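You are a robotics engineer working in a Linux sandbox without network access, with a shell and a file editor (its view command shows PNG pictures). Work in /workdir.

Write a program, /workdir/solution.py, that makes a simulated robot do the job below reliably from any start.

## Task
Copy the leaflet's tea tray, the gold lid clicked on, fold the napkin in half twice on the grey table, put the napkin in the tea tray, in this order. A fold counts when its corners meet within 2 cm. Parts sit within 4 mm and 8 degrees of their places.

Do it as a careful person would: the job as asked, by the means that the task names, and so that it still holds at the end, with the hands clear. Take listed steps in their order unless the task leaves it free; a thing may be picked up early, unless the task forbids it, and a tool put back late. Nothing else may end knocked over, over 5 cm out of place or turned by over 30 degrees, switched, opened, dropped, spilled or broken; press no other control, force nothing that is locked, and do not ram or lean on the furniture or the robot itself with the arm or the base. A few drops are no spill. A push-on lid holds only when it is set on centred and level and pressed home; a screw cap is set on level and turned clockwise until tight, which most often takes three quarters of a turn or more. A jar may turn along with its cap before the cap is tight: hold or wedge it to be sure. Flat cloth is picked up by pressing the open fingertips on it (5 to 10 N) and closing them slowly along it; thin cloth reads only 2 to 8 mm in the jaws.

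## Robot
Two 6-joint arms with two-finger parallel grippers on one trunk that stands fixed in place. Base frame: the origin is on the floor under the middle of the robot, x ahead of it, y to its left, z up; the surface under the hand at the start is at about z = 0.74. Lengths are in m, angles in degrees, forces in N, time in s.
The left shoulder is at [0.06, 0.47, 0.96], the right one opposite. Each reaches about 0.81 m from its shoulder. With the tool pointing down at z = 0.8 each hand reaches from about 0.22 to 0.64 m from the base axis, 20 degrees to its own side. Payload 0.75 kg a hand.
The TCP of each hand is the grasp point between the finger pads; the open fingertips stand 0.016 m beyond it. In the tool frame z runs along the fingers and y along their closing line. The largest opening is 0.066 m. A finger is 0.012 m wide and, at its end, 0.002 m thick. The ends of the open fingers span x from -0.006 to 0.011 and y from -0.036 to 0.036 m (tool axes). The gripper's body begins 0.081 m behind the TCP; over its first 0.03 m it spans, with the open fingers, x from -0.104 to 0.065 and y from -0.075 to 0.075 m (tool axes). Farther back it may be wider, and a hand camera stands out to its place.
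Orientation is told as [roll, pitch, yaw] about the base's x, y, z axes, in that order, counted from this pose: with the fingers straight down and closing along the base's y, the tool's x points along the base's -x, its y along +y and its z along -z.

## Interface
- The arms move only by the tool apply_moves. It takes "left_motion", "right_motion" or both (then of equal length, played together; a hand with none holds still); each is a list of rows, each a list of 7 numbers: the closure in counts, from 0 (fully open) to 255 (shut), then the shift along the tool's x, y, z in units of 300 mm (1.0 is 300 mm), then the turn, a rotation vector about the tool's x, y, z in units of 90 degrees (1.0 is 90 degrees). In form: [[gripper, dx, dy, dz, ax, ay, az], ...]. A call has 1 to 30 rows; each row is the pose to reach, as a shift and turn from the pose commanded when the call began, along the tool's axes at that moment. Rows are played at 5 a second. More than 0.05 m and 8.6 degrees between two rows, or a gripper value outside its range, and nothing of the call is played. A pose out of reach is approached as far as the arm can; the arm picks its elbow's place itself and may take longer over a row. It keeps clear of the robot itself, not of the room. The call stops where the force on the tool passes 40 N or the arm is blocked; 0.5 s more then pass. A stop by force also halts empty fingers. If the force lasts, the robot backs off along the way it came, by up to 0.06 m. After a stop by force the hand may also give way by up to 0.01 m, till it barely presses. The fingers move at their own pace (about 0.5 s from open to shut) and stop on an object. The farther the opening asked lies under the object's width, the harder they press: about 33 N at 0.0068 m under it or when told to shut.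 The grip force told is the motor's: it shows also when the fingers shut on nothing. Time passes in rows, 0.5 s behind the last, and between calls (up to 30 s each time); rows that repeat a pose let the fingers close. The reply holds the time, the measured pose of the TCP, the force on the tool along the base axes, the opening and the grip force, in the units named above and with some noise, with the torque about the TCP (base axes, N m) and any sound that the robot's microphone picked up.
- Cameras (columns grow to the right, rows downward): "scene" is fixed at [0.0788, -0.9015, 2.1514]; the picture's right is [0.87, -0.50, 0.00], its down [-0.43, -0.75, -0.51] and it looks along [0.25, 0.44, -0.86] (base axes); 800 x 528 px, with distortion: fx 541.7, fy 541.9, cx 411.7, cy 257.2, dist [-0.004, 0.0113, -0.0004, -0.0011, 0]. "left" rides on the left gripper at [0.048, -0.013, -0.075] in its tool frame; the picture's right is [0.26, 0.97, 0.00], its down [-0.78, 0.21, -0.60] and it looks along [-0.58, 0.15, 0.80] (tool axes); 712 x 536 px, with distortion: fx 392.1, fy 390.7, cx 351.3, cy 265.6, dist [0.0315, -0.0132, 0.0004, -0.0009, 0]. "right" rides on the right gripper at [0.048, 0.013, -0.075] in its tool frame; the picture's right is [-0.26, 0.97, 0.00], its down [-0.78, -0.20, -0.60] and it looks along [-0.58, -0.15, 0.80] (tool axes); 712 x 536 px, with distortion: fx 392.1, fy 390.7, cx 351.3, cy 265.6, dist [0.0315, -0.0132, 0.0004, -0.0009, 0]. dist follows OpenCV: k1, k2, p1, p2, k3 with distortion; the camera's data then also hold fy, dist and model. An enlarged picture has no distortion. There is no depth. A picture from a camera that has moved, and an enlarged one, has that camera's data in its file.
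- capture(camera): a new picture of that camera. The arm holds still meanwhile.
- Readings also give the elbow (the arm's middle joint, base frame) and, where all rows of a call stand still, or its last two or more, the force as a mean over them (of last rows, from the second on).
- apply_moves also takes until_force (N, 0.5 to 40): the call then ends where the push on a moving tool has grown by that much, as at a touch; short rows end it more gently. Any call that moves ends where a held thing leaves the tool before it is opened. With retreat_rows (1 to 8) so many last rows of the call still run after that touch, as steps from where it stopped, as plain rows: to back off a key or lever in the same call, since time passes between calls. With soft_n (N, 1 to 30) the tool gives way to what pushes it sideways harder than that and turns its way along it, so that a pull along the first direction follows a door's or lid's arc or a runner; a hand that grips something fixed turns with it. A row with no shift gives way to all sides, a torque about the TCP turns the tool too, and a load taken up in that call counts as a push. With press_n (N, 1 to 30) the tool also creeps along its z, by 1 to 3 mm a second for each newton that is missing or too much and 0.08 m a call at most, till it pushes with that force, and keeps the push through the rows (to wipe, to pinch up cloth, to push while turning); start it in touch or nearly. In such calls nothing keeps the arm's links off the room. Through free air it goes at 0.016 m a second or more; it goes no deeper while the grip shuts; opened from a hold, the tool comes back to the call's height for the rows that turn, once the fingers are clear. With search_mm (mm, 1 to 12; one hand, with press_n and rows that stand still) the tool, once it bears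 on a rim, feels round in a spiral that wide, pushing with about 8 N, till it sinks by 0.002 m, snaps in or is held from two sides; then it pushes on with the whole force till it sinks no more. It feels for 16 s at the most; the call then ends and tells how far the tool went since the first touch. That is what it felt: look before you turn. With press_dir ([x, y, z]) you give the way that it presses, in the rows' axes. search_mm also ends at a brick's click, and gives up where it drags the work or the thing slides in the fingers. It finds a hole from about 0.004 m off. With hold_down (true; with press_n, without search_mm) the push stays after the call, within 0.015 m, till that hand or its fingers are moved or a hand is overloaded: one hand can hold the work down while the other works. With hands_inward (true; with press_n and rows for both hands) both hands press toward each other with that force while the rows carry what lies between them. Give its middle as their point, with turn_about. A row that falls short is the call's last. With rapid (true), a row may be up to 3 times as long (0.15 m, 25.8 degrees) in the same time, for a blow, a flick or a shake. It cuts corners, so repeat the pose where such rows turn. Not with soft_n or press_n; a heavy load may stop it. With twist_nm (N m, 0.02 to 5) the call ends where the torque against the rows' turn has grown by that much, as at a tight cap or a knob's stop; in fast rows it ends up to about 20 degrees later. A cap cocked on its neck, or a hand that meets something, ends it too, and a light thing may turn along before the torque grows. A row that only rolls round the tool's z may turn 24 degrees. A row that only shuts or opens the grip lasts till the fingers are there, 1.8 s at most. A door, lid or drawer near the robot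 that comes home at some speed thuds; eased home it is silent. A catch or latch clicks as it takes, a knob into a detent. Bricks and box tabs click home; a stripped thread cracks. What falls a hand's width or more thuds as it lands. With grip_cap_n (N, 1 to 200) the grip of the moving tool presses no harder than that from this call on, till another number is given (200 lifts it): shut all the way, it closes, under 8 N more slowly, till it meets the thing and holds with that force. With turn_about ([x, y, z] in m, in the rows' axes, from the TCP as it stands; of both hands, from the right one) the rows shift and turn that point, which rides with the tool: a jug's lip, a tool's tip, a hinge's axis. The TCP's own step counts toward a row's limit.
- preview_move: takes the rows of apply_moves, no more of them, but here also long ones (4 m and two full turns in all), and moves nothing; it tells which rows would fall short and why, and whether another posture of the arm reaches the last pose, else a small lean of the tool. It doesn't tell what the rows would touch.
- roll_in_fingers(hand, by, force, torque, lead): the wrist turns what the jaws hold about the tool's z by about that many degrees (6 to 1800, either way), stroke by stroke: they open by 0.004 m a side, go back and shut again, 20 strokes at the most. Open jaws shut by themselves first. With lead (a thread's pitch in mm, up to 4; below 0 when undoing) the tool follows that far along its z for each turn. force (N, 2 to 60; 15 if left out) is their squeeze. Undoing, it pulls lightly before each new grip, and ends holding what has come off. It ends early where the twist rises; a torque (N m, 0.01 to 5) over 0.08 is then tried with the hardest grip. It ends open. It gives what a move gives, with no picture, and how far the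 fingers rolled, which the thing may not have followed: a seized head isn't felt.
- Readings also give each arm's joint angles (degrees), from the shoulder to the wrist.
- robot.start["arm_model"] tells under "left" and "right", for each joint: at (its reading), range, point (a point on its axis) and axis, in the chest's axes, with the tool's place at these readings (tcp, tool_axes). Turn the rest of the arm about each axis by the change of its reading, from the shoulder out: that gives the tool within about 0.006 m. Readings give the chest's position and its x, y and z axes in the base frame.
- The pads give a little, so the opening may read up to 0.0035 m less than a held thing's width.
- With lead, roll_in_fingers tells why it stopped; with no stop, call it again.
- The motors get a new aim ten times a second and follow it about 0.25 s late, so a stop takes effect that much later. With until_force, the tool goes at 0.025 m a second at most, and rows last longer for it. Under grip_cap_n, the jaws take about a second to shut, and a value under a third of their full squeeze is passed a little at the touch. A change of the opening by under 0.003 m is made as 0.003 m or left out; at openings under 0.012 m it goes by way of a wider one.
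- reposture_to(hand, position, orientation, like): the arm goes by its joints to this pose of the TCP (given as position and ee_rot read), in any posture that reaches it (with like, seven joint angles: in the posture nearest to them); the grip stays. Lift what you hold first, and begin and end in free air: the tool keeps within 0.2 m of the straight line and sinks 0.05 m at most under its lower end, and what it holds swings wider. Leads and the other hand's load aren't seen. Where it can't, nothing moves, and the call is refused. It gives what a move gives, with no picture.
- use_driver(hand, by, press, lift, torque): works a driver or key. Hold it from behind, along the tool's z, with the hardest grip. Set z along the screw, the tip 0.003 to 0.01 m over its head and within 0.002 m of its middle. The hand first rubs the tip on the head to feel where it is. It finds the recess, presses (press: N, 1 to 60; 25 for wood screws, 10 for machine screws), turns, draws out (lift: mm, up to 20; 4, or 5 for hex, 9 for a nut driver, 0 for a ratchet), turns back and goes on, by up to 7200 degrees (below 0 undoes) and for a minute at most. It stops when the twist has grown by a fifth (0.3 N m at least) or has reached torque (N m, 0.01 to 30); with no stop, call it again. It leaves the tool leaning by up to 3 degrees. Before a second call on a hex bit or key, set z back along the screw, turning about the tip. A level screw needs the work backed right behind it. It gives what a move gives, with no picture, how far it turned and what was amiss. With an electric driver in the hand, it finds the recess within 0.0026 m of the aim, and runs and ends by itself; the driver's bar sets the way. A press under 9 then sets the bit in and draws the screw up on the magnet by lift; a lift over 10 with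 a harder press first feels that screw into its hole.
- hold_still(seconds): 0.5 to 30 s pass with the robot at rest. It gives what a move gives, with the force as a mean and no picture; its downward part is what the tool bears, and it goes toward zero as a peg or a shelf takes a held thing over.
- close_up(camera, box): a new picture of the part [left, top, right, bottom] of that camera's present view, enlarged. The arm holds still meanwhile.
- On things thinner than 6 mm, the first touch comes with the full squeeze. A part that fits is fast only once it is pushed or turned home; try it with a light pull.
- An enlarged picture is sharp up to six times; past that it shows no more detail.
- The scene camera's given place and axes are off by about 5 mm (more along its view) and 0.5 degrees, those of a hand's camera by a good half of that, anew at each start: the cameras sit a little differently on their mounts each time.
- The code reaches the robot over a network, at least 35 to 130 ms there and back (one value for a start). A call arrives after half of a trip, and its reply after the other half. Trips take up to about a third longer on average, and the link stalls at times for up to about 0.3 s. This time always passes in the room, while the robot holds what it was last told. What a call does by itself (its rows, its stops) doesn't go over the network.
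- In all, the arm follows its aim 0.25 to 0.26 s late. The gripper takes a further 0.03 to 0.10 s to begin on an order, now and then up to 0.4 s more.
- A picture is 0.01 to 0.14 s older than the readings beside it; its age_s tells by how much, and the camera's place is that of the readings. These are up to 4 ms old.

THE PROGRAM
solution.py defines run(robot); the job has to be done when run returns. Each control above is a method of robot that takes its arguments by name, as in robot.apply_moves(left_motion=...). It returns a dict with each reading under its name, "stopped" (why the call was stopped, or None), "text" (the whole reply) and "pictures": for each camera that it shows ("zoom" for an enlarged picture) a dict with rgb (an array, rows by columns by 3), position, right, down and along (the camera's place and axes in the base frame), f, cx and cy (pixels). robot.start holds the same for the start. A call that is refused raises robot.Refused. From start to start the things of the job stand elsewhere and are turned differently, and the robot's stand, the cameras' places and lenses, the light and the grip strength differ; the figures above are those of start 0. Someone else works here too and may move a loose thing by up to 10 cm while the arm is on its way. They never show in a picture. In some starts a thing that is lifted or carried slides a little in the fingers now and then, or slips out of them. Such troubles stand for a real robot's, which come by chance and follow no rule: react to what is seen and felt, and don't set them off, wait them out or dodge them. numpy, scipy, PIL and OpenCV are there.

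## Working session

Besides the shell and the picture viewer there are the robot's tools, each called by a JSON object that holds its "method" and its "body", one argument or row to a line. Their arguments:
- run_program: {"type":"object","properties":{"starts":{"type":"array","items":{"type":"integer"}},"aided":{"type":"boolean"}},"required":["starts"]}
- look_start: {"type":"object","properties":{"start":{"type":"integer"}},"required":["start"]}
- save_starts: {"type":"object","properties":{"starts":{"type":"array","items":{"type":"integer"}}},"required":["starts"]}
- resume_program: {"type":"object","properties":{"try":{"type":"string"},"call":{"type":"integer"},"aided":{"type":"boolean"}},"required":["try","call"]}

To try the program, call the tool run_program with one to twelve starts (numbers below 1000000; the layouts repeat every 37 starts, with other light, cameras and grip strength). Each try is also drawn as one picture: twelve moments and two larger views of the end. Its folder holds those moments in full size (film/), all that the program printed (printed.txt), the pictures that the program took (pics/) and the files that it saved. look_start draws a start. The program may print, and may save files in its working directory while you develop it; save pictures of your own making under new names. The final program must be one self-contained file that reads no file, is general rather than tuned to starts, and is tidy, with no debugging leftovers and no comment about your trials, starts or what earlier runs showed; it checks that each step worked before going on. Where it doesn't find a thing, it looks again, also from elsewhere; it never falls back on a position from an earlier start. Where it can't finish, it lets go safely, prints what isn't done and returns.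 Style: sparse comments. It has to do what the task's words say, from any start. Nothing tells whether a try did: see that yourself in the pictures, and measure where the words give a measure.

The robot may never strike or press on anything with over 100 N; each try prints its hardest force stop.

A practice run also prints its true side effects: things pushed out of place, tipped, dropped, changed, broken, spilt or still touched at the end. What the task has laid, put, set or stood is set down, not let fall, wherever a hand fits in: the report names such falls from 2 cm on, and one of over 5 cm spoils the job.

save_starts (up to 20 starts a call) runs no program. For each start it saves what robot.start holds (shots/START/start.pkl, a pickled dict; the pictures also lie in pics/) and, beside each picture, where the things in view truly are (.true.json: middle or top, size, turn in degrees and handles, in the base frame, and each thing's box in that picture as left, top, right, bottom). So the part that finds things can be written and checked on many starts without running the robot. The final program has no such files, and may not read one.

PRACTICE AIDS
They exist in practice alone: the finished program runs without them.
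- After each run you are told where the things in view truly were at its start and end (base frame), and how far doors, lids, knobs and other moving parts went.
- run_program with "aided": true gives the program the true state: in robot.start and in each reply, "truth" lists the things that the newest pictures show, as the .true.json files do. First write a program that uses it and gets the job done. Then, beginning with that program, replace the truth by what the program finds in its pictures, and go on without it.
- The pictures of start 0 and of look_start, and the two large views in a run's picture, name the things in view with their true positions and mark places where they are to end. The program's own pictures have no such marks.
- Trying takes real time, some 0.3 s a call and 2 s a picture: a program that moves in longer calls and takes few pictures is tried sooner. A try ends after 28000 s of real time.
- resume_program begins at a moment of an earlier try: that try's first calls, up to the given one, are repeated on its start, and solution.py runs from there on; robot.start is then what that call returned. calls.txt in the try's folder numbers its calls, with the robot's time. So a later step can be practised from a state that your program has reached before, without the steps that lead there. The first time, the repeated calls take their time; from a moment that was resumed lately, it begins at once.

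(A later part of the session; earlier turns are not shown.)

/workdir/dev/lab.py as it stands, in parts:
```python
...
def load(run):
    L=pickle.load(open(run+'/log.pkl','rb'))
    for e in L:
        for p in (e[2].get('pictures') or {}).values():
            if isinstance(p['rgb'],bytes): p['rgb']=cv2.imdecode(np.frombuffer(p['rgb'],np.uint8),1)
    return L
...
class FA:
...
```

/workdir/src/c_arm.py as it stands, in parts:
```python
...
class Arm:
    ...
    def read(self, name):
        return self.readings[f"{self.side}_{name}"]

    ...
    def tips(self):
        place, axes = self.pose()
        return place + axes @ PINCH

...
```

```bash
cd /workdir; cat runs/048_start28/log.txt | cut -c1-150 | grep -v "tray fit\|over seat"; sed -n 140,381p src/b_see.py
```

```text
[19 33] napkin [[320.0, -246.0], [654.0, -202.0], [604.0, 132.0], [278.0, 88.0]]
[22 38]   take cup left lean 0 off [1.8 1.  0.4]
[26 45]     opening 0.0526 miss [-0.7 -0.   0.7]
[29 49]     held cup share 0.87 n 98 moved [-0.1  0.1 -0.5] tilt [ 0.4 -0.3]
[30 51]     set down [ 0.5  1.  -1.8] F [1.3, -1.8, 7.0]
[38 64]   take cup right lean 0 off [-5.  -2.9  1.2]
[42 70]     opening 0.0528 miss [-2.5 -1.1 -2.5]
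[45 76]     held cup share 0.74 n 104 moved [-0.1  0.3 -1.7] tilt [-0.1 -0.6]
[47 79]     held cup share 0.75 n 105 moved [-0.1  0.1  0.1] tilt [0.3 0.1]
[52 83]     held cup share 0.76 n 105 moved [-0. -0.  0.] tilt [ 0.2 -0. ]
[57 87]     held cup share 0.74 n 105 moved [-0.  -0.1  0. ] tilt [-0.4 -0.2]
[59 90]     seated [0.3 0.1 0.5] F [-0.4, -2.1, 10.5]
[64 95]     after cup share 0.90 n 108 off [0.2 0.3 0.7] tilt [0.5 0.3]
[66 97]   take cup left lean 0 off [ 0.  -0.1  0.9]
[69 103]     opening 0.0528 miss [0.6 0.1 1. ]
[72 108]     held cup share 0.85 n 101 moved [-0.1  0.2  0.4] tilt [ 0.2 -0.1]
[73 110]     set down [ 1.2  0.8 -1.7] F [2.0, -2.2, 7.9]
[81 122]   take cup right lean 5 off [-0.   0.2  1.3]
[87 130]     opening 0.0528 miss [-0.  -0.4  0.4]
[90 136]     held cup share 0.72 n 113 moved [ 0.   0.2 -0.8] tilt [ 0.4 -0.3]
[92 139]     held cup share 0.74 n 113 moved [-0.1 -0.1  0. ] tilt [-0.1  0.3]
[97 143]     held cup share 0.75 n 113 moved [ 0. -0.  0.] tilt [-0.1  0.1]
[102 146]     held cup share 0.77 n 113 moved [ 0. -0.  0.] tilt [ 0.1 -0.2]
[107 152]     seated [0.3 0.3 0.5] F [-1.9, -1.4, 10.6]
[112 157]     after cup share 0.91 n 119 off [0.1 0.6 1. ] tilt [0.5 0.5]
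[114 160]   take strainer left lean 0 off [-0.3  1.2 -0. ]
[119 167]     opening 0.0552 miss [-3.4  0.1 -3.6]
[122 175]     held strainer share 0.87 n 88 moved [-0.  -0.  -0.4] tilt [0.3 0.1]
[123 177]     set down [ 1.5  1.3 -2.1] F [-1.0, 4.1, 5.4]
[131 190]   take strainer right lean 0 off [-0.1  0.   1.2]
[136 197]     opening 0.0554 miss [ 0.1 -0.4  0.4]
[139 203]     held strainer share 0.85 n 86 moved [ 0.1  0.5 -0.5] tilt [ 0.1 -0.7]
[141 207]     held strainer share 0.80 n 86 moved [-0.  -0.  -0.1] tilt [-0.   0.2]
[146 211]     held strainer share 0.79 n 86 moved [-0.  0.  0.] tilt [0.2 0.1]
[151 214]     held strainer share 0.79 n 86 moved [ 0.  0. -0.] tilt [-0.4 -0.1]
[156 220]     seated [0.8 0.6 0.3] F [-1.1, -0.8, 8.6]
[161 225]     after strainer share 0.88 n 96 off [0.7 0.4 0.8] tilt [-0.3 -0.1]
[163 227]   take honey pot left lean 0 off [-0.4  0.5  0.2]
[167 234]     opening 0.0509 miss [-1.9  0.7 -1. ]
[170 240]     held honey pot share 0.58 n 108 moved [-0.5  0.7 -0.8] tilt [ 0.5 -0.5]
[171 242]     set down [ 0.2  1.2 -2.4] F [-0.4, 0.4, 5.1]
[179 254]   take honey pot right lean 0 off [-0.  -0.3  0.3]
[184 262]     opening 0.0504 miss [-0.8 -0.8 -1.9]
[187 269]     held honey pot share 0.60 n 127 moved [ 0.2 -0.1 -0.3] tilt [-0.1 -0.1]
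[189 271]     held honey pot share 0.59 n 128 moved [-0.1  0.1  0. ] tilt [ 0.8 -0.1]
[194 275]     held honey pot share 0.58 n 127 moved [-0.  0.  0.] tilt [-0.3 -0.2]
[199 279]     held honey pot share 0.58 n 128 moved [-0.  0.  0.] tilt [ 0.2 -0. ]
[204 284]     seated [0.1 0.6 0.5] F [-2.9, 0.3, 11.3]
[209 289]     after honey pot share 0.63 n 130 off [0.3 0.3 0.6] tilt [0.4 0. ]
[215 297]   take caddy left lean 0 off [-0.5  0.2 -0.3]
[221 305]     opening 0.0485 miss [-1.9 -0.6 -1.2]
[224 309]     held caddy share 0.68 n 108 moved [-0.2  0.4 -0.5] tilt [ 0.3 -0.4]
[225 311]     set down [ 1.2 -1.2 -2.3] F [1.3, -2.2, 6.8]
[233 324]   take caddy right lean 0 off [ 0.3 -0.1  0.1]
[236 330]     opening 0.0487 miss [0.5 0.2 0.8]
[239 337]     held caddy share 0.79 n 102 moved [ 0.4 -0.5  1. ] tilt [-0.  -0.1]
[241 340]     held caddy share 0.75 n 102 moved [-0.   0.2  0.1] tilt [ 0.1 -0.1]
[243 342]     held caddy share 0.80 n 102 moved [-0.  0.  0.] tilt [ 0.1 -0. ]
[244 344]     seated [ 0.4  0.3 -0.1] F [-1.2, 0.3, 8.8]
[249 350]     after caddy share 0.79 n 154 off [ 0.4 -0.3 -0.1] tilt [0.3 0.2]
[251 353]   take pot lid left lean 0 off [-0.3 -0.9  0.4]
[256 359]     opening 0.0142 miss [ 2.9 -0.2  0.2]
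[259 364]     held pot lid share 0.91 n 31 moved [ 0.9 -1.   0.1] tilt [-0.7  1. ]
[260 366]     set down [-2.  -1.9 -1.4] F [-1.4, 0.9, 5.8]
[268 380]   take pot lid right lean 0 off [-0.3  0.7  1.4]
[273 386]     opening 0.0142 miss [-1.3  0.7 -0.9]
[276 392]     held pot lid share 0.91 n 32 moved [ 0.1 -0.7 -0.4] tilt [-1.1  1. ]
[278 396]     held pot lid share 0.82 n 32 moved [-0.  -0.1 -0. ] tilt [0.  0.1]
[283 400]     held pot lid share 0.69 n 32 moved [-0.   0.   0.4] tilt [ 2.  -0.1]
[284 402]     seated [ 2.3 -0.4 -0.1] F [0.1, -0.4, 11.2]
[289 407]     after pot lid share 0.75 n 62 off [ 0.  -0.5 -0.3] tilt [1. 0.]
[291 410]   take gold lid left lean 0 off [ 0.4 -0.1 -0.4]
[296 416]     opening 0.0506 miss [-3.5 -0.3 -5.4]
[299 421]     held gold lid share 0.77 n 59 moved [-0.9  1.3 -0.9] tilt [ 1.  -1.4]
[300 422]     set down [ 1.6  0.9 -1.5] F [-0.4, 1.1, 3.2]
[308 435]   take gold lid right lean 0 off [-0.2 -0.1  0.1]
[311 440]     opening 0.0514 miss [-0.2  4.4  1. ]
[314 447]     held gold lid share 0.75 n 59 moved [-0.2  0.3  0.5] tilt [ 0.4 -0.9]
[316 452]     held gold lid share 0.76 n 59 moved [ 0.1  0.  -0. ] tilt [-0.2  0.2]
[321 456]     held gold lid share 0.82 n 59 moved [0.  0.2 0.2] tilt [ 0.2 -0.6]
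[326 460]     held gold lid share 0.73 n 59 moved [ 0. -0. -0.] tilt [-0.1  0. ]
[327 462]     seated [ 0.8 -0.9  0.5] F [-3.8, -0.2, 7.8]
[328 463]    call 328 heard snap
[328 463]     pressed 14 True [ 506.9 -542.8  804.2] F [-0.2, -0.3, 13.6]
[333 468]     after gold lid share 0.59 n 69 off [0.8 0.1 0.3] tilt [-0.5 -1.5]
        self.update()

    def update(self):
        self.tool = forward(self.arm.side, self.joints + self.arm.bias)
        self.eye, self.axes = compose(self.tool, self.arm.camera)
        hidden = np.zeros(self.rgb.shape[:2], np.uint8)
        for side in (1, -1):
            corners = (self.FINGER + [0, self.opening / 2, 0]) * [1, side, 1]
            cv2.fillPoly(hidden, [np.round(self.project(self.tool[0] + corners @ self.tool[1].T)).astype(np.int32)], 1)
        self.clear = cv2.dilate(hidden, np.ones((9, 9), np.uint8)) == 0
        self.clear[:3] = self.clear[-3:] = self.clear[:, :3] = self.clear[:, -3:] = False

    def project(self, points):
        local = (points - self.eye) @ self.axes
        return np.clip(local[..., :2] / np.maximum(local[..., 2:], 0.003) * self.f + self.centre, -9000, 9000)

    def sample(self, pixels):
        flat = pixels.reshape(len(pixels), -1, 2).astype(np.float32)
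        return cv2.remap(self.rgb, flat, None, cv2.INTER_LINEAR, borderMode=cv2.BORDER_REPLICATE).reshape(*pixels.shape[:-1], 3)

    def shows(self, pixels):
        spots = np.clip(np.round(pixels).astype(int), 0, np.array(self.clear.shape[::-1]) - 1)
        return self.clear[spots[..., 1], spots[..., 0]]

    def unhidden(self, points, things, margin=0.002):
        seen = self.shows(self.project(points))
        for thing in things:
            if seen.any():
                seen[seen] = ~thing.kind.hides(thing.place, thing.axis, points[seen], self.eye, margin)
        return seen

    def steps_across(self, pixels, normals, reach, tint):
        """Edge strength (0 to 1) at half-pixel steps along the normals, and each peak's exact offset."""
        offsets = np.arange(-2 * reach - 3, 2 * reach + 4) / 2
        spots = pixels[:, None] + offsets[:, None] * normals[:, None]
        along = normals[:, None, ::-1] * [1, -1]
        before, after = self.sample(spots - 1.5 * along), self.sample(spots + 1.5 * along)
        colours = (before + after + self.sample(spots)) / 3
        change = colours[:, 4:] - colours[:, :-4]
        size = norm(change) if tint is None else np.maximum(change @ tint, 0)
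        left, middle, right = size[:, :-2], size[:, 1:-1], size[:, 2:]
        peak = (middle >= left) & (middle > right) & self.shows(spots[:, 3:-3])
        contrast = np.maximum(middle - 0.8 * norm(after - before)[:, 3:-3], 0) / (colours[:, 3:-3].mean(2) + 60)
        exact = offsets[3:-3] + 0.25 * (left - right) / np.minimum(left - 2 * middle + right, -1e-6)
        return peak * contrast ** 2 / (contrast ** 2 + 0.045 ** 2), exact

    def fit(self, edges, place, axes, spread, things=(), tint=None, pivot=0.0):
        """Lays a model's edges on the picture's: a random search within the spread (3 shifts, 3 turns), then least squares."""
        spread, change = np.array(spread, float), np.zeros(6)
        middle = place + pivot * axes[:, 2]
        draws = np.random.default_rng(0).normal(size=(2500, 6)) * spread
        draws[0] = 0
        for scale in (1, 0.5, 0.25, 0.1, 0, 0, 0, 0):
            rotation = turn(change[3:])
            fit = Fit(middle + change[:3] + rotation @ (place - middle), rotation @ axes)
            points, tangents = edges(fit.place, fit.axes, self.eye)
            seen = self.unhidden(points, things)
            if seen.sum() < 12:
                return fit
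            points, tangents = points[seen], tangents[seen]
            pixels = self.project(points)
            normals = unit(self.project(points + 1e-4 * tangents) - pixels)[:, ::-1] * [1, -1]
            moves = [*np.eye(3), *(np.cross(e, points - middle - change[:3]) for e in np.eye(3))]
            slopes = np.array([((self.project(points + 1e-5 * m) - pixels) * normals).sum(1) for m in moves]).T / 1e-5
            if scale:
                shifts = (scale * draws @ slopes.T).astype(np.float32)
                reach = int(min(2.5 * shifts.std(0).max(), 90)) + 3
                strength = self.steps_across(pixels, normals, reach, tint)[0]
                slack = max(0.22 * shifts.std(), 0.7)
                soft = strength.copy()
                for k in range(1, int(4 * slack) + 1):
                    near = strength * np.exp(-(k / 2 / slack) ** 2 / 2)
                    soft[:, k:] = np.maximum(soft[:, k:], near[:, :-k])
                    soft[:, :-k] = np.maximum(soft[:, :-k], near[:, k:])
                soft[:, [0, -1]] = 0
                scores = soft[np.arange(len(points)), np.clip(np.round(2 * (shifts + reach)).astype(int), 0, 4 * reach)].mean(1)
                change += scale * draws[np.argmax(scores - 0.006 * (((change + scale * draws) / (spread + 1e-9)) ** 2).sum(1))]
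            else:
                strength, exact = self.steps_across(pixels, normals, 3, tint)
                best = np.arange(len(points)), np.argmax(strength * np.exp(-(np.arange(-6, 7) / 5) ** 2), 1)
                strength, misses = strength[best], np.clip(exact[best], -4, 4)
                weights = 0.5 * strength / (1 + (misses / 0.8) ** 2)
                prior = np.diag(1 / (spread + 1e-6) ** 2)
                change += np.linalg.solve(slopes.T * weights @ slopes + prior, slopes.T @ (weights * misses) - prior @ change)
        fit.share, fit.count, fit.in_view = np.mean(strength * np.exp(-(misses / 1.5) ** 2)), len(points), seen.mean()
        return fit

    def fit_part(self, kind, place, axis, spread, things=()):
        return self.fit(kind.edges, place, axes_about(axis), spread, things, pivot=kind.rings[0][1])

    def fit_tray(self, place, axes, spread, things=()):
        return self.fit(tray_edges, place, axes, spread, things, TRAY_TINT)

    def fit_camera(self):
        """The camera's pose in the tool frame, from where the open fingers lie in the picture."""
        points, tangents = finger_edges(self.opening)
        self.clear[3:-3, 3:-3] = True
        fits = [self.fit(lambda place, axes, eye: (place + points @ axes.T, tangents @ axes.T), *self.tool,
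                         [shift] * 3 + [0.004] * 3, tint=np.full(3, 0.6), pivot=-0.075) for shift in (0.003, 0.0045, 0.006, 0.008)]
        fit = next(fit for fit in fits if fit.share > max(other.share for other in fits) - 0.04)
        return relative((fit.place, fit.axes), (self.eye, self.axes)), fit.share

    def from_above(self, z, low, high, cell):
        """The picture laid on a level plane: the plane's points, their colours and which of them show."""
        x, y = np.meshgrid(np.arange(low[0], high[0], cell), np.arange(low[1], high[1], cell))
        points = np.dstack([x, y, np.full_like(x, z)])
        pixels = self.project(points)
        return points, self.sample(pixels), self.shows(pixels)

    def likely_places(self, outlines, z, low, high, cell, blur, count):
        """Where on a level plane the picture's edges best follow one of the outlines (points and tangents about 0)."""
        border = max(abs(points).max() for points, _ in outlines) + cell
        points, colours, shown = self.from_above(z, np.subtract(low, border), np.add(high, border), cell)
        gy, gx = np.gradient(np.log(colours + 40), axis=(0, 1))
        energy = (gx ** 2 + gy ** 2).sum(2) + 0.025 ** 2
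        fields = [cv2.GaussianBlur(f / energy * shown, (0, 0), blur / cell) for f in ((gy ** 2 - gx ** 2).sum(2), -2 * (gx * gy).sum(2))]
        half, scores = int(border / cell) + 1, []
        for outline, tangents in outlines:
            columns, rows = (np.round(outline[:, :2] / cell).astype(int) + half).T
            angles, score = 2 * np.arctan2(tangents[:, 1], tangents[:, 0]), 0
            for field, weights in zip(fields, (np.cos(angles), np.sin(angles))):
                kernel = np.zeros((2 * half + 1, 2 * half + 1), np.float32)
                np.add.at(kernel, (rows, columns), weights / len(outline))
                score = score + cv2.filter2D(field.astype(np.float32), -1, kernel, borderType=cv2.BORDER_CONSTANT)
            scores.append(score * np.all((points[..., :2] >= low) & (points[..., :2] <= high), 2))
        best = np.max(scores, 0)
        peaks = np.argwhere((best > 0.08) & (best >= cv2.dilate(best, np.ones((13, 13), np.uint8))))
        peaks = sorted(map(tuple, peaks), key=lambda peak: -best[peak])[:count]
        return [(points[peak], np.argmax([score[peak] for score in scores])) for peak in peaks]

    def likely_parts(self, kind, low, high, z, count):
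        a = np.linspace(0, 2 * np.pi, 120, endpoint=False)
        radius, height, _ = kind.rings[0]
        rings = [(np.c_[np.cos(a), np.sin(a)] * radius * scale, np.c_[-np.sin(a), np.cos(a)]) for scale in (0.88, 0.94, 1, 1.06)]
        return [p - height * UP for p, _ in self.likely_places(rings, z + height, low, high, 0.0015, 0.001, count)]

    def note_grey(self):
        """Keeps the table's colour, as this camera shows it."""
        _, colours, shown = self.from_above(TABLE_Z, (0.31, -0.42), (0.66, 0.52), 0.004)
        colours = colours[shown & (np.ptp(colours, axis=2) < 0.3 * colours.max(2)) & (colours.min(2) > 60)]
        if len(colours) > 900:
            self.arm.greys.append(np.median(colours, 0))
            self.arm.grey = np.median(self.arm.greys, 0)

    def colours_on(self, fit, radii, height):
        a, r = (g.ravel()[:, None] for g in np.meshgrid(np.linspace(0, 6.1, 30), radii))
        pixels = self.project(fit.place + r * (np.cos(a) * fit.axes[:, 0] + np.sin(a) * fit.axes[:, 1]) + height * fit.axis)
        pixels = pixels[self.shows(pixels)]
        return self.sample(pixels) if len(pixels) else np.zeros((1, 3))

    def looks(self, kind, fit):
        """The top's log red/green, blue/green and brightness against the table, and its darkest tenth against its rim."""
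        radius, height, _ = kind.rings[0]
        top, rim = self.colours_on(fit, radius * np.linspace(0.15, 0.7, 5), height), self.colours_on(fit, [radius - 0.0014], height)
        red, green, blue = np.log((np.median(top, 0) + 5) / (self.arm.grey + 5))
        return np.array([red - green, blue - green, green, np.log((np.percentile(top.mean(1), 10) + 5) / (np.median(rim.mean(1)) + 5))])

    def resembles(self, kind, fit):
        looks = self.looks(kind, fit)
        return bool(np.all((looks > kind.looks[:, 0]) & (looks < kind.looks[:, 1])))

    def find_parts(self, kinds, low, high, z, doubt, things=()):
        """The upright parts within an area, best first; doubt is how far the camera's tilt may be off."""
        found = []
        for kind in kinds:
            for place in self.likely_parts(kind, low, high, z, 3 + int(9 * norm(np.subtract(high, low)))):
                if self.resembles_roughly(kind, place):
                    depth = 0.003 + 0.7 * doubt * norm(place - self.eye) + 0.004 * (z > TABLE_Z)
                    fit = self.fit_part(kind, place, UP, [0.004, 0.004, depth, doubt, doubt, 0], things)
                    fit.kind, fit.score = kind, fit.share + 0.0008 * fit.count - 0.02 * ((fit.place[2] - z) / depth) ** 2
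                    if fit.share > 0.48 and fit.score > 0.55 and fit.in_view > 0.55 and self.resembles(kind, fit):
                        found.append(fit)
        kept = []
        for fit in sorted(found, key=lambda fit: -fit.score):
            top = fit.place + fit.kind.rings[0][1] * fit.axis
            if all(norm(np.cross(unit(top - self.eye), other.place + other.kind.rings[0][1] * other.axis - self.eye)) > 0.025 for other in kept):
                kept.append(fit)
        return kept

    def resembles_roughly(self, kind, place):
        looks = self.looks(kind, Fit(place, np.eye(3)))[:2]
        return np.all((looks > kind.looks[:2, 0] - 0.1) & (looks < kind.looks[:2, 1] + 0.1))

    def find_tray(self, doubt):
        yaws = np.radians(np.arange(-24, 25, 6))
        outlines = [tray_edges(np.zeros(3), about_z(yaw), UP) for yaw in yaws]
        spread = [0.008, 0.008, 0.3 * doubt, doubt, doubt, 0.04]
        fits = [self.fit_tray(at(place, TABLE_Z), about_z(yaws[i]), spread)
                for place, i in self.likely_places(outlines, TABLE_Z + TRAY_HEIGHT, (0.3, -0.7), (0.7, 0), 0.003, 0.005, 5)]
        return max(fits, key=lambda fit: (fit.share - 0.4) * fit.count, default=None)


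class Thing:
    """A part or the tray at one resting place, with every look that the hands have had at it there."""

    def __init__(self, kind, z=TABLE_Z):
        self.kind, self.z, self.looks = kind, z, []
        self.mark = np.array([0, 0, kind.rings[0][1] if kind else TRAY_HEIGHT])
        self.place, self.axes, self.axis = np.zeros(3), np.eye(3), UP

    def seen(self, view, fit):
        self.looks.append((view.arm, view.joints, relative(view.tool, (fit.place + fit.axes @ self.mark, fit.axes))))
        self.place, self.axes, self.axis = fit.place, fit.axes, fit.axis

    def last_seen(self):
        """Its pose by the last look alone: right for that hand, near where it looked from."""
        arm, joints, local = self.looks[-1]
        place, axes = compose(forward(arm.side, joints + arm.bias), local)
        return place - (axes @ self.mark if self.kind is None else self.mark), axes


def calibrate(arms, things):
    """Finds the joints' offsets with which all looks at each thing agree and put it level at its known height."""
    things = [thing for thing in things if thing.looks]
    for sweep in range(4):
        size = 12 + 3 * len(things)
        normal, pull = np.diag([1 / BIAS_SPREAD ** 2] * 12 + [1e-3] * (size - 12)), np.zeros(size)
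        pull[:12] = -np.concatenate([arm.bias for arm in arms]) / BIAS_SPREAD ** 2
        for k, thing in enumerate(things):
            yaw = np.arctan2(thing.axes[1, 0], thing.axes[0, 0])
            for arm, joints, local in thing.looks:
                tool = forward(arm.side, joints + arm.bias)
                (place, axes), (eye, _) = compose(tool, local), compose(tool, arm.camera)
                points, pivots = joint_axes(arm.side, joints + arm.bias)
                slopes, first = np.zeros((6, size)), 6 * arms.index(arm)
                slopes[:, first:first + 6] = np.c_[np.cross(pivots, place - points), pivots].T
                slopes[[0, 1, 5], 12 + 3 * k + np.arange(3)] = -1
                miss = np.r_[place - at(thing.place, thing.z + thing.mark[2]), turn_vector(axes @ about_z(-yaw))]
                distance, ray = norm(place - eye), unit(place - eye)
                across = 0.001 + 0.005 * distance
                weights = np.zeros((6, 6))
                weights[:3, :3] = np.linalg.inv(across ** 2 * np.eye(3) + np.outer(ray, ray) * (0.05 * distance ** 2) ** 2 * bool(thing.kind))
                weights[3:, 3:] = np.eye(3) / 0.007 ** 2 * (thing.kind is None)
                weights /= 1 + (miss @ weights @ miss / 12 if sweep else 0)
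                normal += slopes.T @ weights @ slopes
                pull -= slopes.T @ weights @ miss
        change = np.linalg.solve(normal, pull)
        for i, arm in enumerate(arms):
            arm.bias = arm.bias + change[6 * i:6 * i + 6]
        for thing, (x, y, yaw) in zip(things, change[12:].reshape(-1, 3)):
            thing.place, thing.axis = at(thing.place[:2] + [x, y], thing.z), UP
            thing.axes = about_z(np.arctan2(thing.axes[1, 0], thing.axes[0, 0]) + yaw)
```

View /workdir/runs/048_start20/film.png

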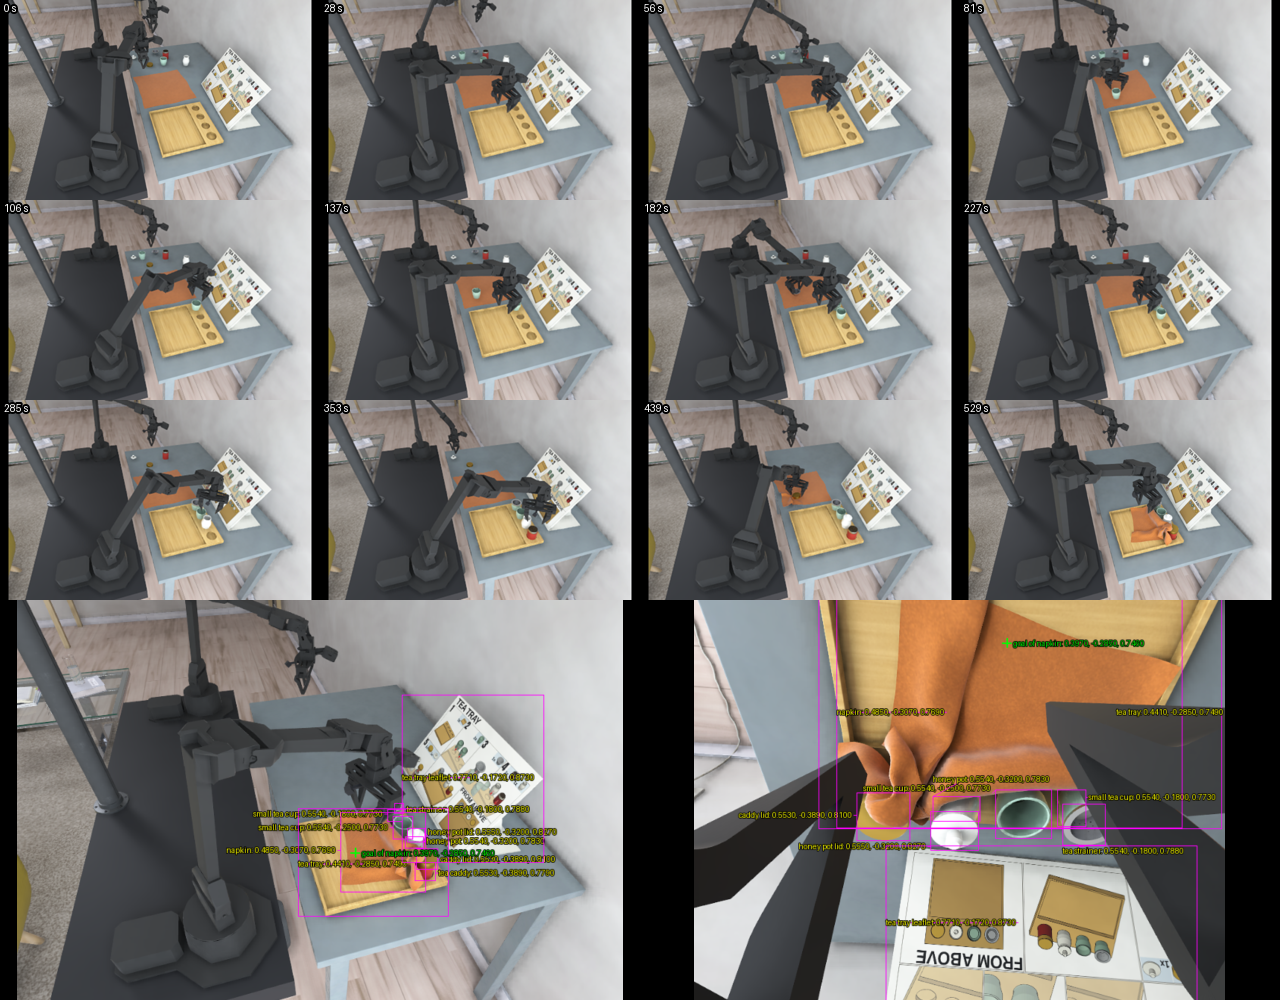

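```bash
cd /workdir; cat dev/pk.py; python - <<'E'
import sys; sys.argv=['x']
exec(open('/workdir/dev/lab.py').read())
for r in ('048_start20','048_start28'):
    L=load('runs/'+r); last=None
    for e in L:
        t=[t for t in (e[2].get('truth') or []) if t['name']=='napkin']
        if t:
            k=np.array(t[0]['own_corners'])*1000
            if last is None or abs(k-last).max()>3: print(r,e[2]['n'],e[0],e[1].get('camera'),k.round().astype(int).tolist())
            last=k
E
```

```text
import sys,pickle,cv2,numpy as np
# pk.py out cols width crop(x0,y0,x1,y1 or -) run:lo-hi[:cam] ...
out,cols,w,crop=sys.argv[1],int(sys.argv[2]),int(sys.argv[3]),sys.argv[4]; ims=[]
for spec in sys.argv[5:]:
    p=spec.split(':'); L=pickle.load(open('/workdir/runs/%s/log.pkl'%p[0].replace('_','_start'),'rb'))
    ns=[n for r in p[1].split(',') for n in range(int(r.split('-')[0]),int(r.split('-')[-1])+1)]
    for name,kw,d,l in L:
        if d.get('n') in ns and name in('capture','close_up'):
            for c,pic in d['pictures'].items():
                if len(p)>2 and c[0] not in p[2]: continue
                im=cv2.imdecode(np.frombuffer(pic['rgb'],np.uint8),1)[:,:,::-1]
                if crop!='-' and c!='zoom': x0,y0,x1,y1=map(int,crop.split(',')); im=im[y0:y1,x0:x1]
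                h=int(w*.75); s=min(w/im.shape[1],h/im.shape[0]); im=cv2.resize(im,None,fx=s,fy=s,interpolation=cv2.INTER_AREA if s<1 else cv2.INTER_CUBIC)
                t=np.zeros((h,w,3),np.uint8); t[:min(h,im.shape[0]),:min(w,im.shape[1])]=im[:h,:w]; cv2.putText(t,'%s %d %s'%(p[0],d['n'],c[0]),(4,14),0,.45,(255,0,0),1); ims.append(t)
while len(ims)%cols: ims.append(np.zeros_like(ims[0]))
cv2.imwrite(out,np.vstack([np.hstack(ims[i:i+cols]) for i in range(0,len(ims),cols)]),[1,90]); print(len(ims))
048_start20 0 start None [[246, 254, 741], [264, -89, 741], [605, -77, 741], [587, 266, 741]]
048_start20 195 apply_moves None [[246, 254, 741], [264, -89, 741], [601, -79, 741], [586, 263, 741]]
048_start20 278 apply_moves None [[244, 259, 741], [252, -76, 741], [587, -84, 741], [585, 258, 741]]
048_start20 279 apply_moves None [[238, 255, 741], [255, -74, 741], [570, -92, 741], [580, 248, 741]]
048_start20 280 apply_moves None [[236, 252, 741], [259, -72, 741], [565, -93, 741], [576, 246, 741]]
048_start20 289 apply_moves None [[234, 243, 741], [254, -57, 741], [565, -98, 741], [573, 246, 741]]
048_start20 290 apply_moves None [[231, 236, 741], [245, -57, 741], [569, -98, 741], [571, 245, 741]]
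048_start20 291 apply_moves None [[275, -47, 741], [349, -211, 748], [531, -123, 741], [479, 47, 741]]
048_start20 293 apply_moves None [[317, -314, 747], [484, -402, 747], [447, -171, 747], [408, -104, 741]]
048_start20 302 apply_moves None [[320, -321, 747], [484, -396, 746], [448, -183, 747], [409, -109, 753]]
048_start20 303 apply_moves None [[340, -352, 747], [488, -427, 755], [449, -212, 747], [409, -133, 765]]
048_start20 308 apply_moves None [[340, -353, 747], [493, -424, 749], [449, -212, 747], [408, -133, 765]]
048_start20 309 apply_moves None [[340, -353, 747], [492, -418, 748], [449, -212, 747], [408, -133, 765]]
048_start20 313 apply_moves None [[342, -355, 747], [487, -414, 747], [448, -212, 747], [408, -133, 765]]
048_start20 314 apply_moves None [[343, -359, 747], [494, -404, 755], [448, -213, 747], [408, -133, 764]]
048_start20 315 apply_moves None [[343, -365, 747], [505, -440, 758], [449, -219, 747], [411, -140, 761]]
048_start28 0 start None [[272, 89, 741], [320, -251, 741], [658, -211, 741], [611, 129, 741]]
048_start28 300 apply_moves None [[269, 97, 741], [313, -244, 741], [651, -209, 741], [610, 131, 741]]
048_start28 301 apply_moves None [[261, 116, 741], [294, -225, 741], [632, -201, 741], [602, 140, 741]]
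048_start28 302 apply_moves None [[251, 119, 741], [288, -223, 741], [626, -195, 741], [592, 146, 741]]
048_start28 311 apply_moves None [[266, 109, 741], [287, -213, 741], [628, -196, 741], [592, 146, 741]]
048_start28 312 apply_moves None [[278, 104, 741], [290, -202, 741], [629, -196, 741], [588, 145, 741]]
048_start28 313 apply_moves None [[222, -355, 762], [297, -314, 747], [524, -269, 761], [401, -205, 741]]
048_start28 315 apply_moves None [[389, -558, 752], [349, -506, 766], [454, -319, 756], [320, -385, 747]]
048_start28 317 apply_moves None [[387, -542, 750], [351, -495, 770], [454, -319, 757], [320, -385, 747]]
048_start28 319 apply_moves None [[382, -534, 758], [354, -485, 777], [455, -320, 758], [320, -385, 747]]
048_start28 320 apply_moves None [[385, -537, 751], [351, -491, 771], [455, -320, 758], [320, -385, 747]]
048_start28 322 apply_moves None [[383, -533, 752], [353, -489, 773], [455, -321, 758], [321, -385, 747]]
048_start28 324 apply_moves None [[383, -525, 752], [354, -487, 774], [455, -321, 758], [321, -385, 747]]
048_start28 328 apply_moves None [[383, -513, 769], [350, -481, 768], [459, -324, 760], [322, -384, 747]]
```

```bash
cd /workdir; python dev/pk.py dev/n100.jpg 4 400 - 048_20:277,284,286,292 048_28:299,306,308,314 048_0:178,184,186,188
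```

```text
8
```

View /workdir/dev/n100.jpg

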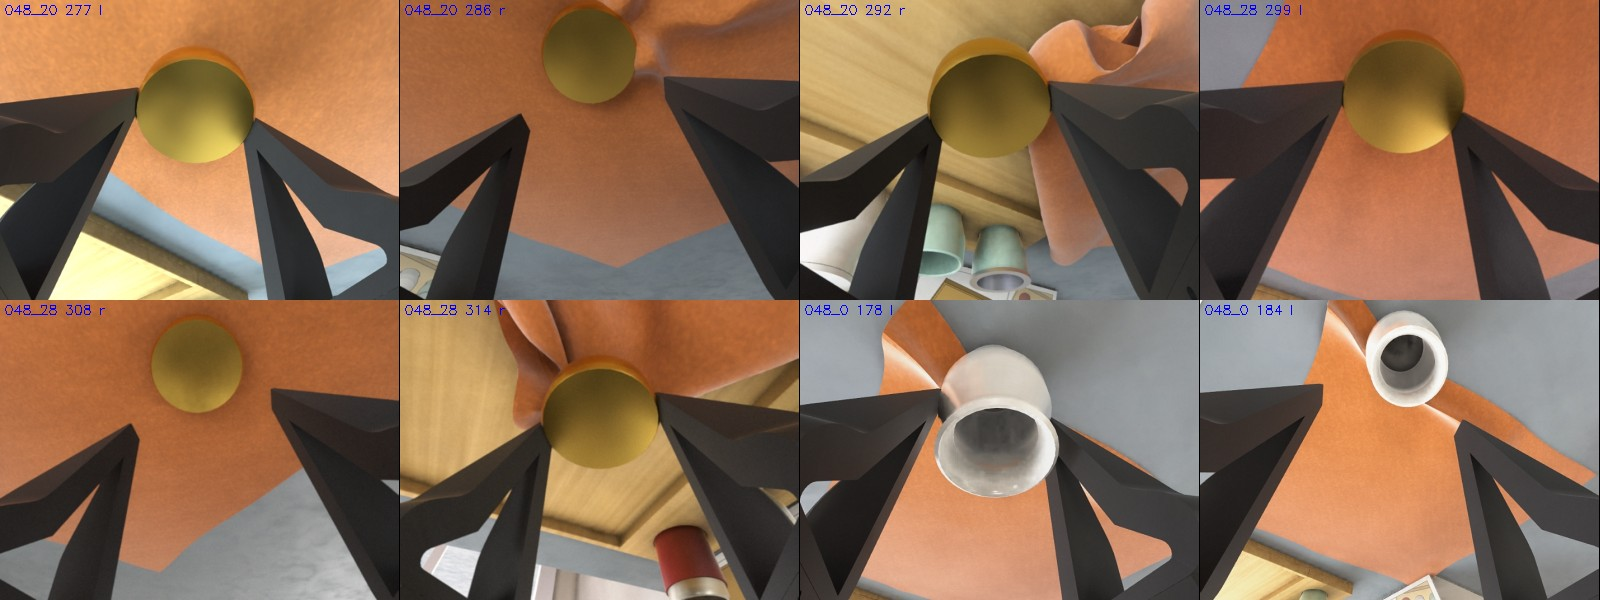

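```bash
cd /workdir; grep -n "GOLD_LID = " -A3 dev/old/b_see.py; python - <<'E'
import sys; sys.argv=['x']
exec(open('/workdir/dev/lab.py').read())
def show(r,lo,hi,side,name):
    L=load('runs/'+r)
    for e in L:
        if lo<=e[2]['n']<=hi and e[0]!='capture':
            a=FA(side,e); a.readings=e[2]
            T=e[2].get('truth') or []
            t=[t for t in T if t['name']==name]; n=[t for t in T if t['name']=='napkin']
            print(r,e[2]['n'],e[0][:5],(a.tips()*1000).round(1),e[2][side+'_opening'],e[2][side+'_wrist_force'],t and np.round(np.array(t[0]['centre'])*1000,1).tolist(),n and (np.array(n[0]['own_corners'])[:,:2]*1000).round().astype(int).ravel().tolist())
show('048_start20',272,283,'left','caddy lid'); show('048_start20',285,291,'right','caddy lid')
show('048_start28',292,304,'left','caddy lid'); show('048_start28',307,313,'right','caddy lid')
E
```

```text
64:GOLD_LID = Kind("gold lid", [(26, 0), (25.9, 15), (25, 16)],
65-                [(25, 15.8, 0), (25.8, 0.2, 0.2)],
66-                7.5, [(-0.05, 0.4), (-1.2, -0.2), (-0.6, 0.9), (-0.5, 0.2)])
67-POT_LID = Kind("pot lid", [(14, 0), (14, 6.9), (22.5, 7), (22.5, 9.5), (7.1, 12.5), (7.5, 19), (7.9, 26), (5, 29)],
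048_start20 272 apply [399.4 378.8 759.8] 0.066 [1.2, -1.0, 1.5] [399.0, 377.0, 748.0] [246, 254, 262, -89, 601, -79, 586, 263]
048_start20 273 apply [400.9 378.2 747.3] 0.066 [-2.0, 1.5, 1.2] [399.0, 377.0, 748.0] [246, 254, 262, -89, 601, -79, 586, 263]
048_start20 274 apply [401.  378.  747.3] 0.0508 [-3.9, 1.6, 1.7] [399.0, 377.0, 748.0] [246, 254, 262, -89, 601, -79, 586, 263]
048_start20 275 apply [400.  378.2 761.3] 0.0508 [-0.1, -0.7, -2.2] [398.0, 377.0, 762.0] [246, 254, 262, -89, 601, -79, 586, 263]
048_start20 276 apply [359.6  -0.1 764.2] 0.0508 [-3.9, 7.1, 1.1] [358.0, -1.0, 764.0] [246, 254, 262, -89, 601, -79, 586, 263]
048_start20 278 apply [360.4  -0.4 748.2] 0.0508 [-2.3, 4.2, 6.2] [358.0, -1.0, 748.0] [244, 259, 252, -76, 587, -84, 585, 258]
048_start20 279 apply [361.   -0.7 748.1] 0.0508 [2.7, -2.4, 0.3] [359.0, -1.0, 748.0] [238, 255, 255, -74, 570, -92, 580, 248]
048_start20 280 apply [360.6  -0.9 748.2] 0.0658 [2.9, -3.9, -0.4] [358.0, -1.0, 749.0] [236, 252, 259, -72, 565, -93, 576, 246]
048_start20 281 apply [360.7  -0.8 766. ] 0.0658 [2.2, -2.2, -2.6] [358.0, -1.0, 749.0] [236, 252, 259, -72, 565, -93, 576, 246]
048_start20 282 apply [365.8  -9.  793.1] 0.0658 [-4.7, 7.1, 0.5] [358.0, -1.0, 749.0] [236, 252, 259, -72, 565, -93, 576, 246]
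048_start20 285 apply [365.5   6.3 788.8] 0.0658 [-4.0, -6.7, 0.7] [358.0, -1.0, 749.0] [236, 252, 259, -72, 565, -93, 576, 246]
048_start20 287 apply [360.2  -0.2 761. ] 0.0658 [1.2, 1.2, 0.8] [358.0, -1.0, 749.0] [236, 252, 259, -72, 565, -93, 576, 246]
048_start20 288 apply [360.4   1.1 747.8] 0.0658 [-2.8, -4.8, 1.8] [359.0, -1.0, 750.0] [236, 252, 260, -72, 565, -94, 576, 246]
048_start20 289 apply [362.    3.2 747.7] 0.0508 [0.5, 0.9, 1.7] [360.0, 0.0, 750.0] [234, 243, 254, -57, 565, -98, 573, 246]
048_start20 290 apply [359.5  -1.1 762. ] 0.0508 [3.3, 3.7, -2.2] [357.0, -4.0, 764.0] [231, 236, 245, -57, 569, -98, 571, 245]
048_start20 291 apply [ 414.1 -281.5  786.2] 0.0508 [5.0, 2.2, -3.6] [409.0, -285.0, 788.0] [275, -47, 349, -211, 531, -123, 479, 47]
048_start28 292 apply [494.3 196.4 759.6] 0.066 [0.5, 1.1, 1.3] [490.0, 196.0, 748.0] [272, 89, 320, -251, 658, -211, 611, 129]
048_start28 293 apply [492.9 196.3 745.4] 0.066 [0.4, -0.1, 1.8] [490.0, 196.0, 748.0] [272, 89, 320, -251, 658, -211, 611, 129]
048_start28 294 apply [493.3 197.1 745.3] 0.066 [5.8, -3.2, -3.4] [490.0, 196.0, 748.0] [272, 89, 320, -251, 658, -211, 611, 129]
048_start28 295 apply [495.2 195.4 750. ] 0.066 [-0.1, 0.3, -2.5] [490.0, 196.0, 748.0] [272, 89, 320, -251, 658, -211, 611, 129]
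048_start28 296 apply [496.7 194.  752.4] 0.0506 [-0.8, 0.6, 0.3] [490.0, 195.0, 749.0] [272, 89, 320, -251, 658, -211, 611, 129]
048_start28 297 apply [492.6 197.4 761. ] 0.0506 [4.4, -3.0, -2.5] [486.0, 198.0, 758.0] [272, 89, 320, -251, 658, -211, 611, 129]
048_start28 298 apply [362.7  -0.2 767.4] 0.0506 [-3.7, 5.2, 0.6] [358.0, 2.0, 765.0] [272, 89, 320, -251, 658, -211, 611, 129]
048_start28 300 apply [363.3  -1.5 751.3] 0.0506 [-0.4, 1.1, 3.2] [358.0, 0.0, 749.0] [269, 97, 313, -244, 651, -209, 610, 131]
048_start28 301 apply [363.7  -2.6 751.1] 0.0506 [3.0, -3.6, 0.3] [359.0, -1.0, 749.0] [261, 116, 294, -225, 632, -201, 602, 140]
048_start28 302 apply [364.2  -3.  753.1] 0.0658 [2.4, -4.2, -0.9] [360.0, -1.0, 749.0] [251, 119, 288, -223, 626, -195, 592, 146]
048_start28 303 apply [363.1  -0.3 766. ] 0.0658 [2.9, -4.6, -2.0] [360.0, -1.0, 749.0] [251, 119, 288, -223, 626, -195, 592, 146]
048_start28 304 apply [369.8 -10.7 794.7] 0.0658 [-4.3, 5.6, -0.1] [360.0, -1.0, 749.0] [251, 119, 288, -223, 626, -195, 592, 146]
048_start28 307 apply [369.9   8.8 787.4] 0.066 [-5.1, -7.9, 0.8] [360.0, -1.0, 749.0] [251, 119, 288, -223, 626, -195, 592, 146]
048_start28 309 apply [363.2   0.6 761.3] 0.066 [4.5, 8.7, -1.7] [360.0, -1.0, 749.0] [251, 119, 288, -223, 626, -195, 592, 146]
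048_start28 310 apply [363.3  -0.2 747.1] 0.066 [0.7, 0.8, 2.0] [360.0, -1.0, 749.0] [251, 119, 288, -223, 626, -195, 592, 146]
048_start28 311 apply [359.2   2.6 746.6] 0.0514 [-0.1, 2.6, 3.5] [356.0, 1.0, 748.0] [266, 109, 287, -213, 628, -196, 592, 146]
048_start28 312 apply [360.9   1.3 762.4] 0.0514 [0.8, 0.9, -2.0] [358.0, 0.0, 764.0] [278, 104, 290, -202, 629, -196, 588, 145]
048_start28 313 apply [ 363.7 -436.1  787.5] 0.0514 [4.3, 1.1, -1.9] [360.0, -436.0, 789.0] [222, -355, 297, -314, 524, -269, 401, -205]
```

```bash
cd /workdir; python dev/pk.py dev/n101.jpg 4 400 - 048_0:36-40,86-93,134-137,185-195 048_4:4-8,106,132 ; python - <<'E'
import sys; sys.argv=['x']
exec(open('/workdir/dev/lab.py').read())
for r in ('048_start0','048_start4'):
    L=load('runs/'+r); last=None; lt=None
    for e in L:
        t=[t for t in (e[2].get('truth') or []) if t['name']=='napkin']
        if t:
            k=np.array(t[0]['own_corners'])*1000
            if last is None or abs(k-last).max()>2: print(r,e[2]['n'],e[0],e[1].get('camera'),k.round().astype(int).tolist())
            last=k
        t=[t for t in (e[2].get('truth') or []) if t['name']=='tea tray' and 'centre' in t]
        if t and t[0]['centre']!=lt: lt=t[0]['centre']; print(e[2]['n'],{k:v for k,v in t[0].items() if k!='box'})
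    print([(e[2]['n'],e[1]['camera'][0]) for e in L if e[0]=='capture'])
E
```

```text
16
048_start0 0 start None [[287, 25, 741], [347, -313, 741], [685, -260, 745], [625, 78, 741]]
0 {'name': 'tea tray', 'centre': [0.44, -0.485, 0.749], 'size': [0.3, 0.32, 0.018], 'yaw': -90.0, 'tilt': 0, 'foot_top_z': [0.74, 0.758]}
048_start0 177 apply_moves None [[297, 4, 741], [347, -313, 741], [685, -260, 745], [619, 78, 741]]
048_start0 179 apply_moves None [[296, -1, 741], [347, -313, 741], [685, -260, 745], [619, 78, 741]]
[(4, 'r'), (6, 'r'), (8, 'r'), (10, 'l'), (12, 'l'), (14, 'l'), (17, 'r'), (19, 'r'), (21, 'r'), (24, 'l'), (30, 'l'), (36, 'l'), (39, 'r'), (48, 'r'), (50, 'r'), (53, 'r'), (59, 'r'), (61, 'l'), (70, 'l'), (76, 'l'), (79, 'r'), (91, 'r'), (93, 'r'), (99, 'r'), (101, 'r'), (106, 'r'), (110, 'r'), (116, 'r'), (118, 'l'), (127, 'l'), (133, 'l'), (136, 'r'), (144, 'r'), (146, 'r'), (151, 'r'), (156, 'r'), (166, 'r'), (168, 'l'), (178, 'l'), (184, 'l'), (187, 'r'), (189, 'r'), (191, 'r'), (193, 'r'), (195, 'r'), (197, 'r'), (199, 'r'), (201, 'r'), (203, 'r'), (205, 'r'), (207, 'r'), (209, 'r'), (211, 'r'), (213, 'r'), (215, 'r'), (217, 'r')]
048_start4 0 start None [[293, 175, 741], [340, -165, 741], [679, -125, 744], [632, 215, 741]]
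0 {'name': 'tea tray', 'centre': [0.44, -0.335, 0.749], 'size': [0.3, 0.32, 0.018], 'yaw': -90.0, 'tilt': 0, 'foot_top_z': [0.74, 0.758]}
139 {'name': 'tea tray', 'centre': [0.441, -0.336, 0.749], 'size': [0.3, 0.32, 0.018], 'yaw': -90.0, 'tilt': 0, 'foot_top_z': [0.74, 0.758]}
160 {'name': 'tea tray', 'centre': [0.442, -0.336, 0.749], 'size': [0.3, 0.32, 0.018], 'yaw': -90.0, 'tilt': 0, 'foot_top_z': [0.74, 0.758]}
[(4, 'r'), (6, 'r'), (8, 'r'), (11, 'l'), (13, 'l'), (15, 'l'), (17, 'l'), (20, 'r'), (22, 'r'), (25, 'l'), (31, 'l'), (37, 'l'), (40, 'r'), (46, 'r'), (48, 'r'), (52, 'r'), (58, 'r'), (61, 'l'), (69, 'l'), (75, 'l'), (78, 'r'), (86, 'r'), (88, 'r'), (93, 'r'), (98, 'r'), (106, 'r'), (112, 'r'), (117, 'r'), (122, 'r'), (132, 'r'), (142, 'r'), (147, 'r'), (153, 'r'), (163, 'r'), (168, 'r'), (174, 'r'), (182, 'r'), (188, 'r')]
```

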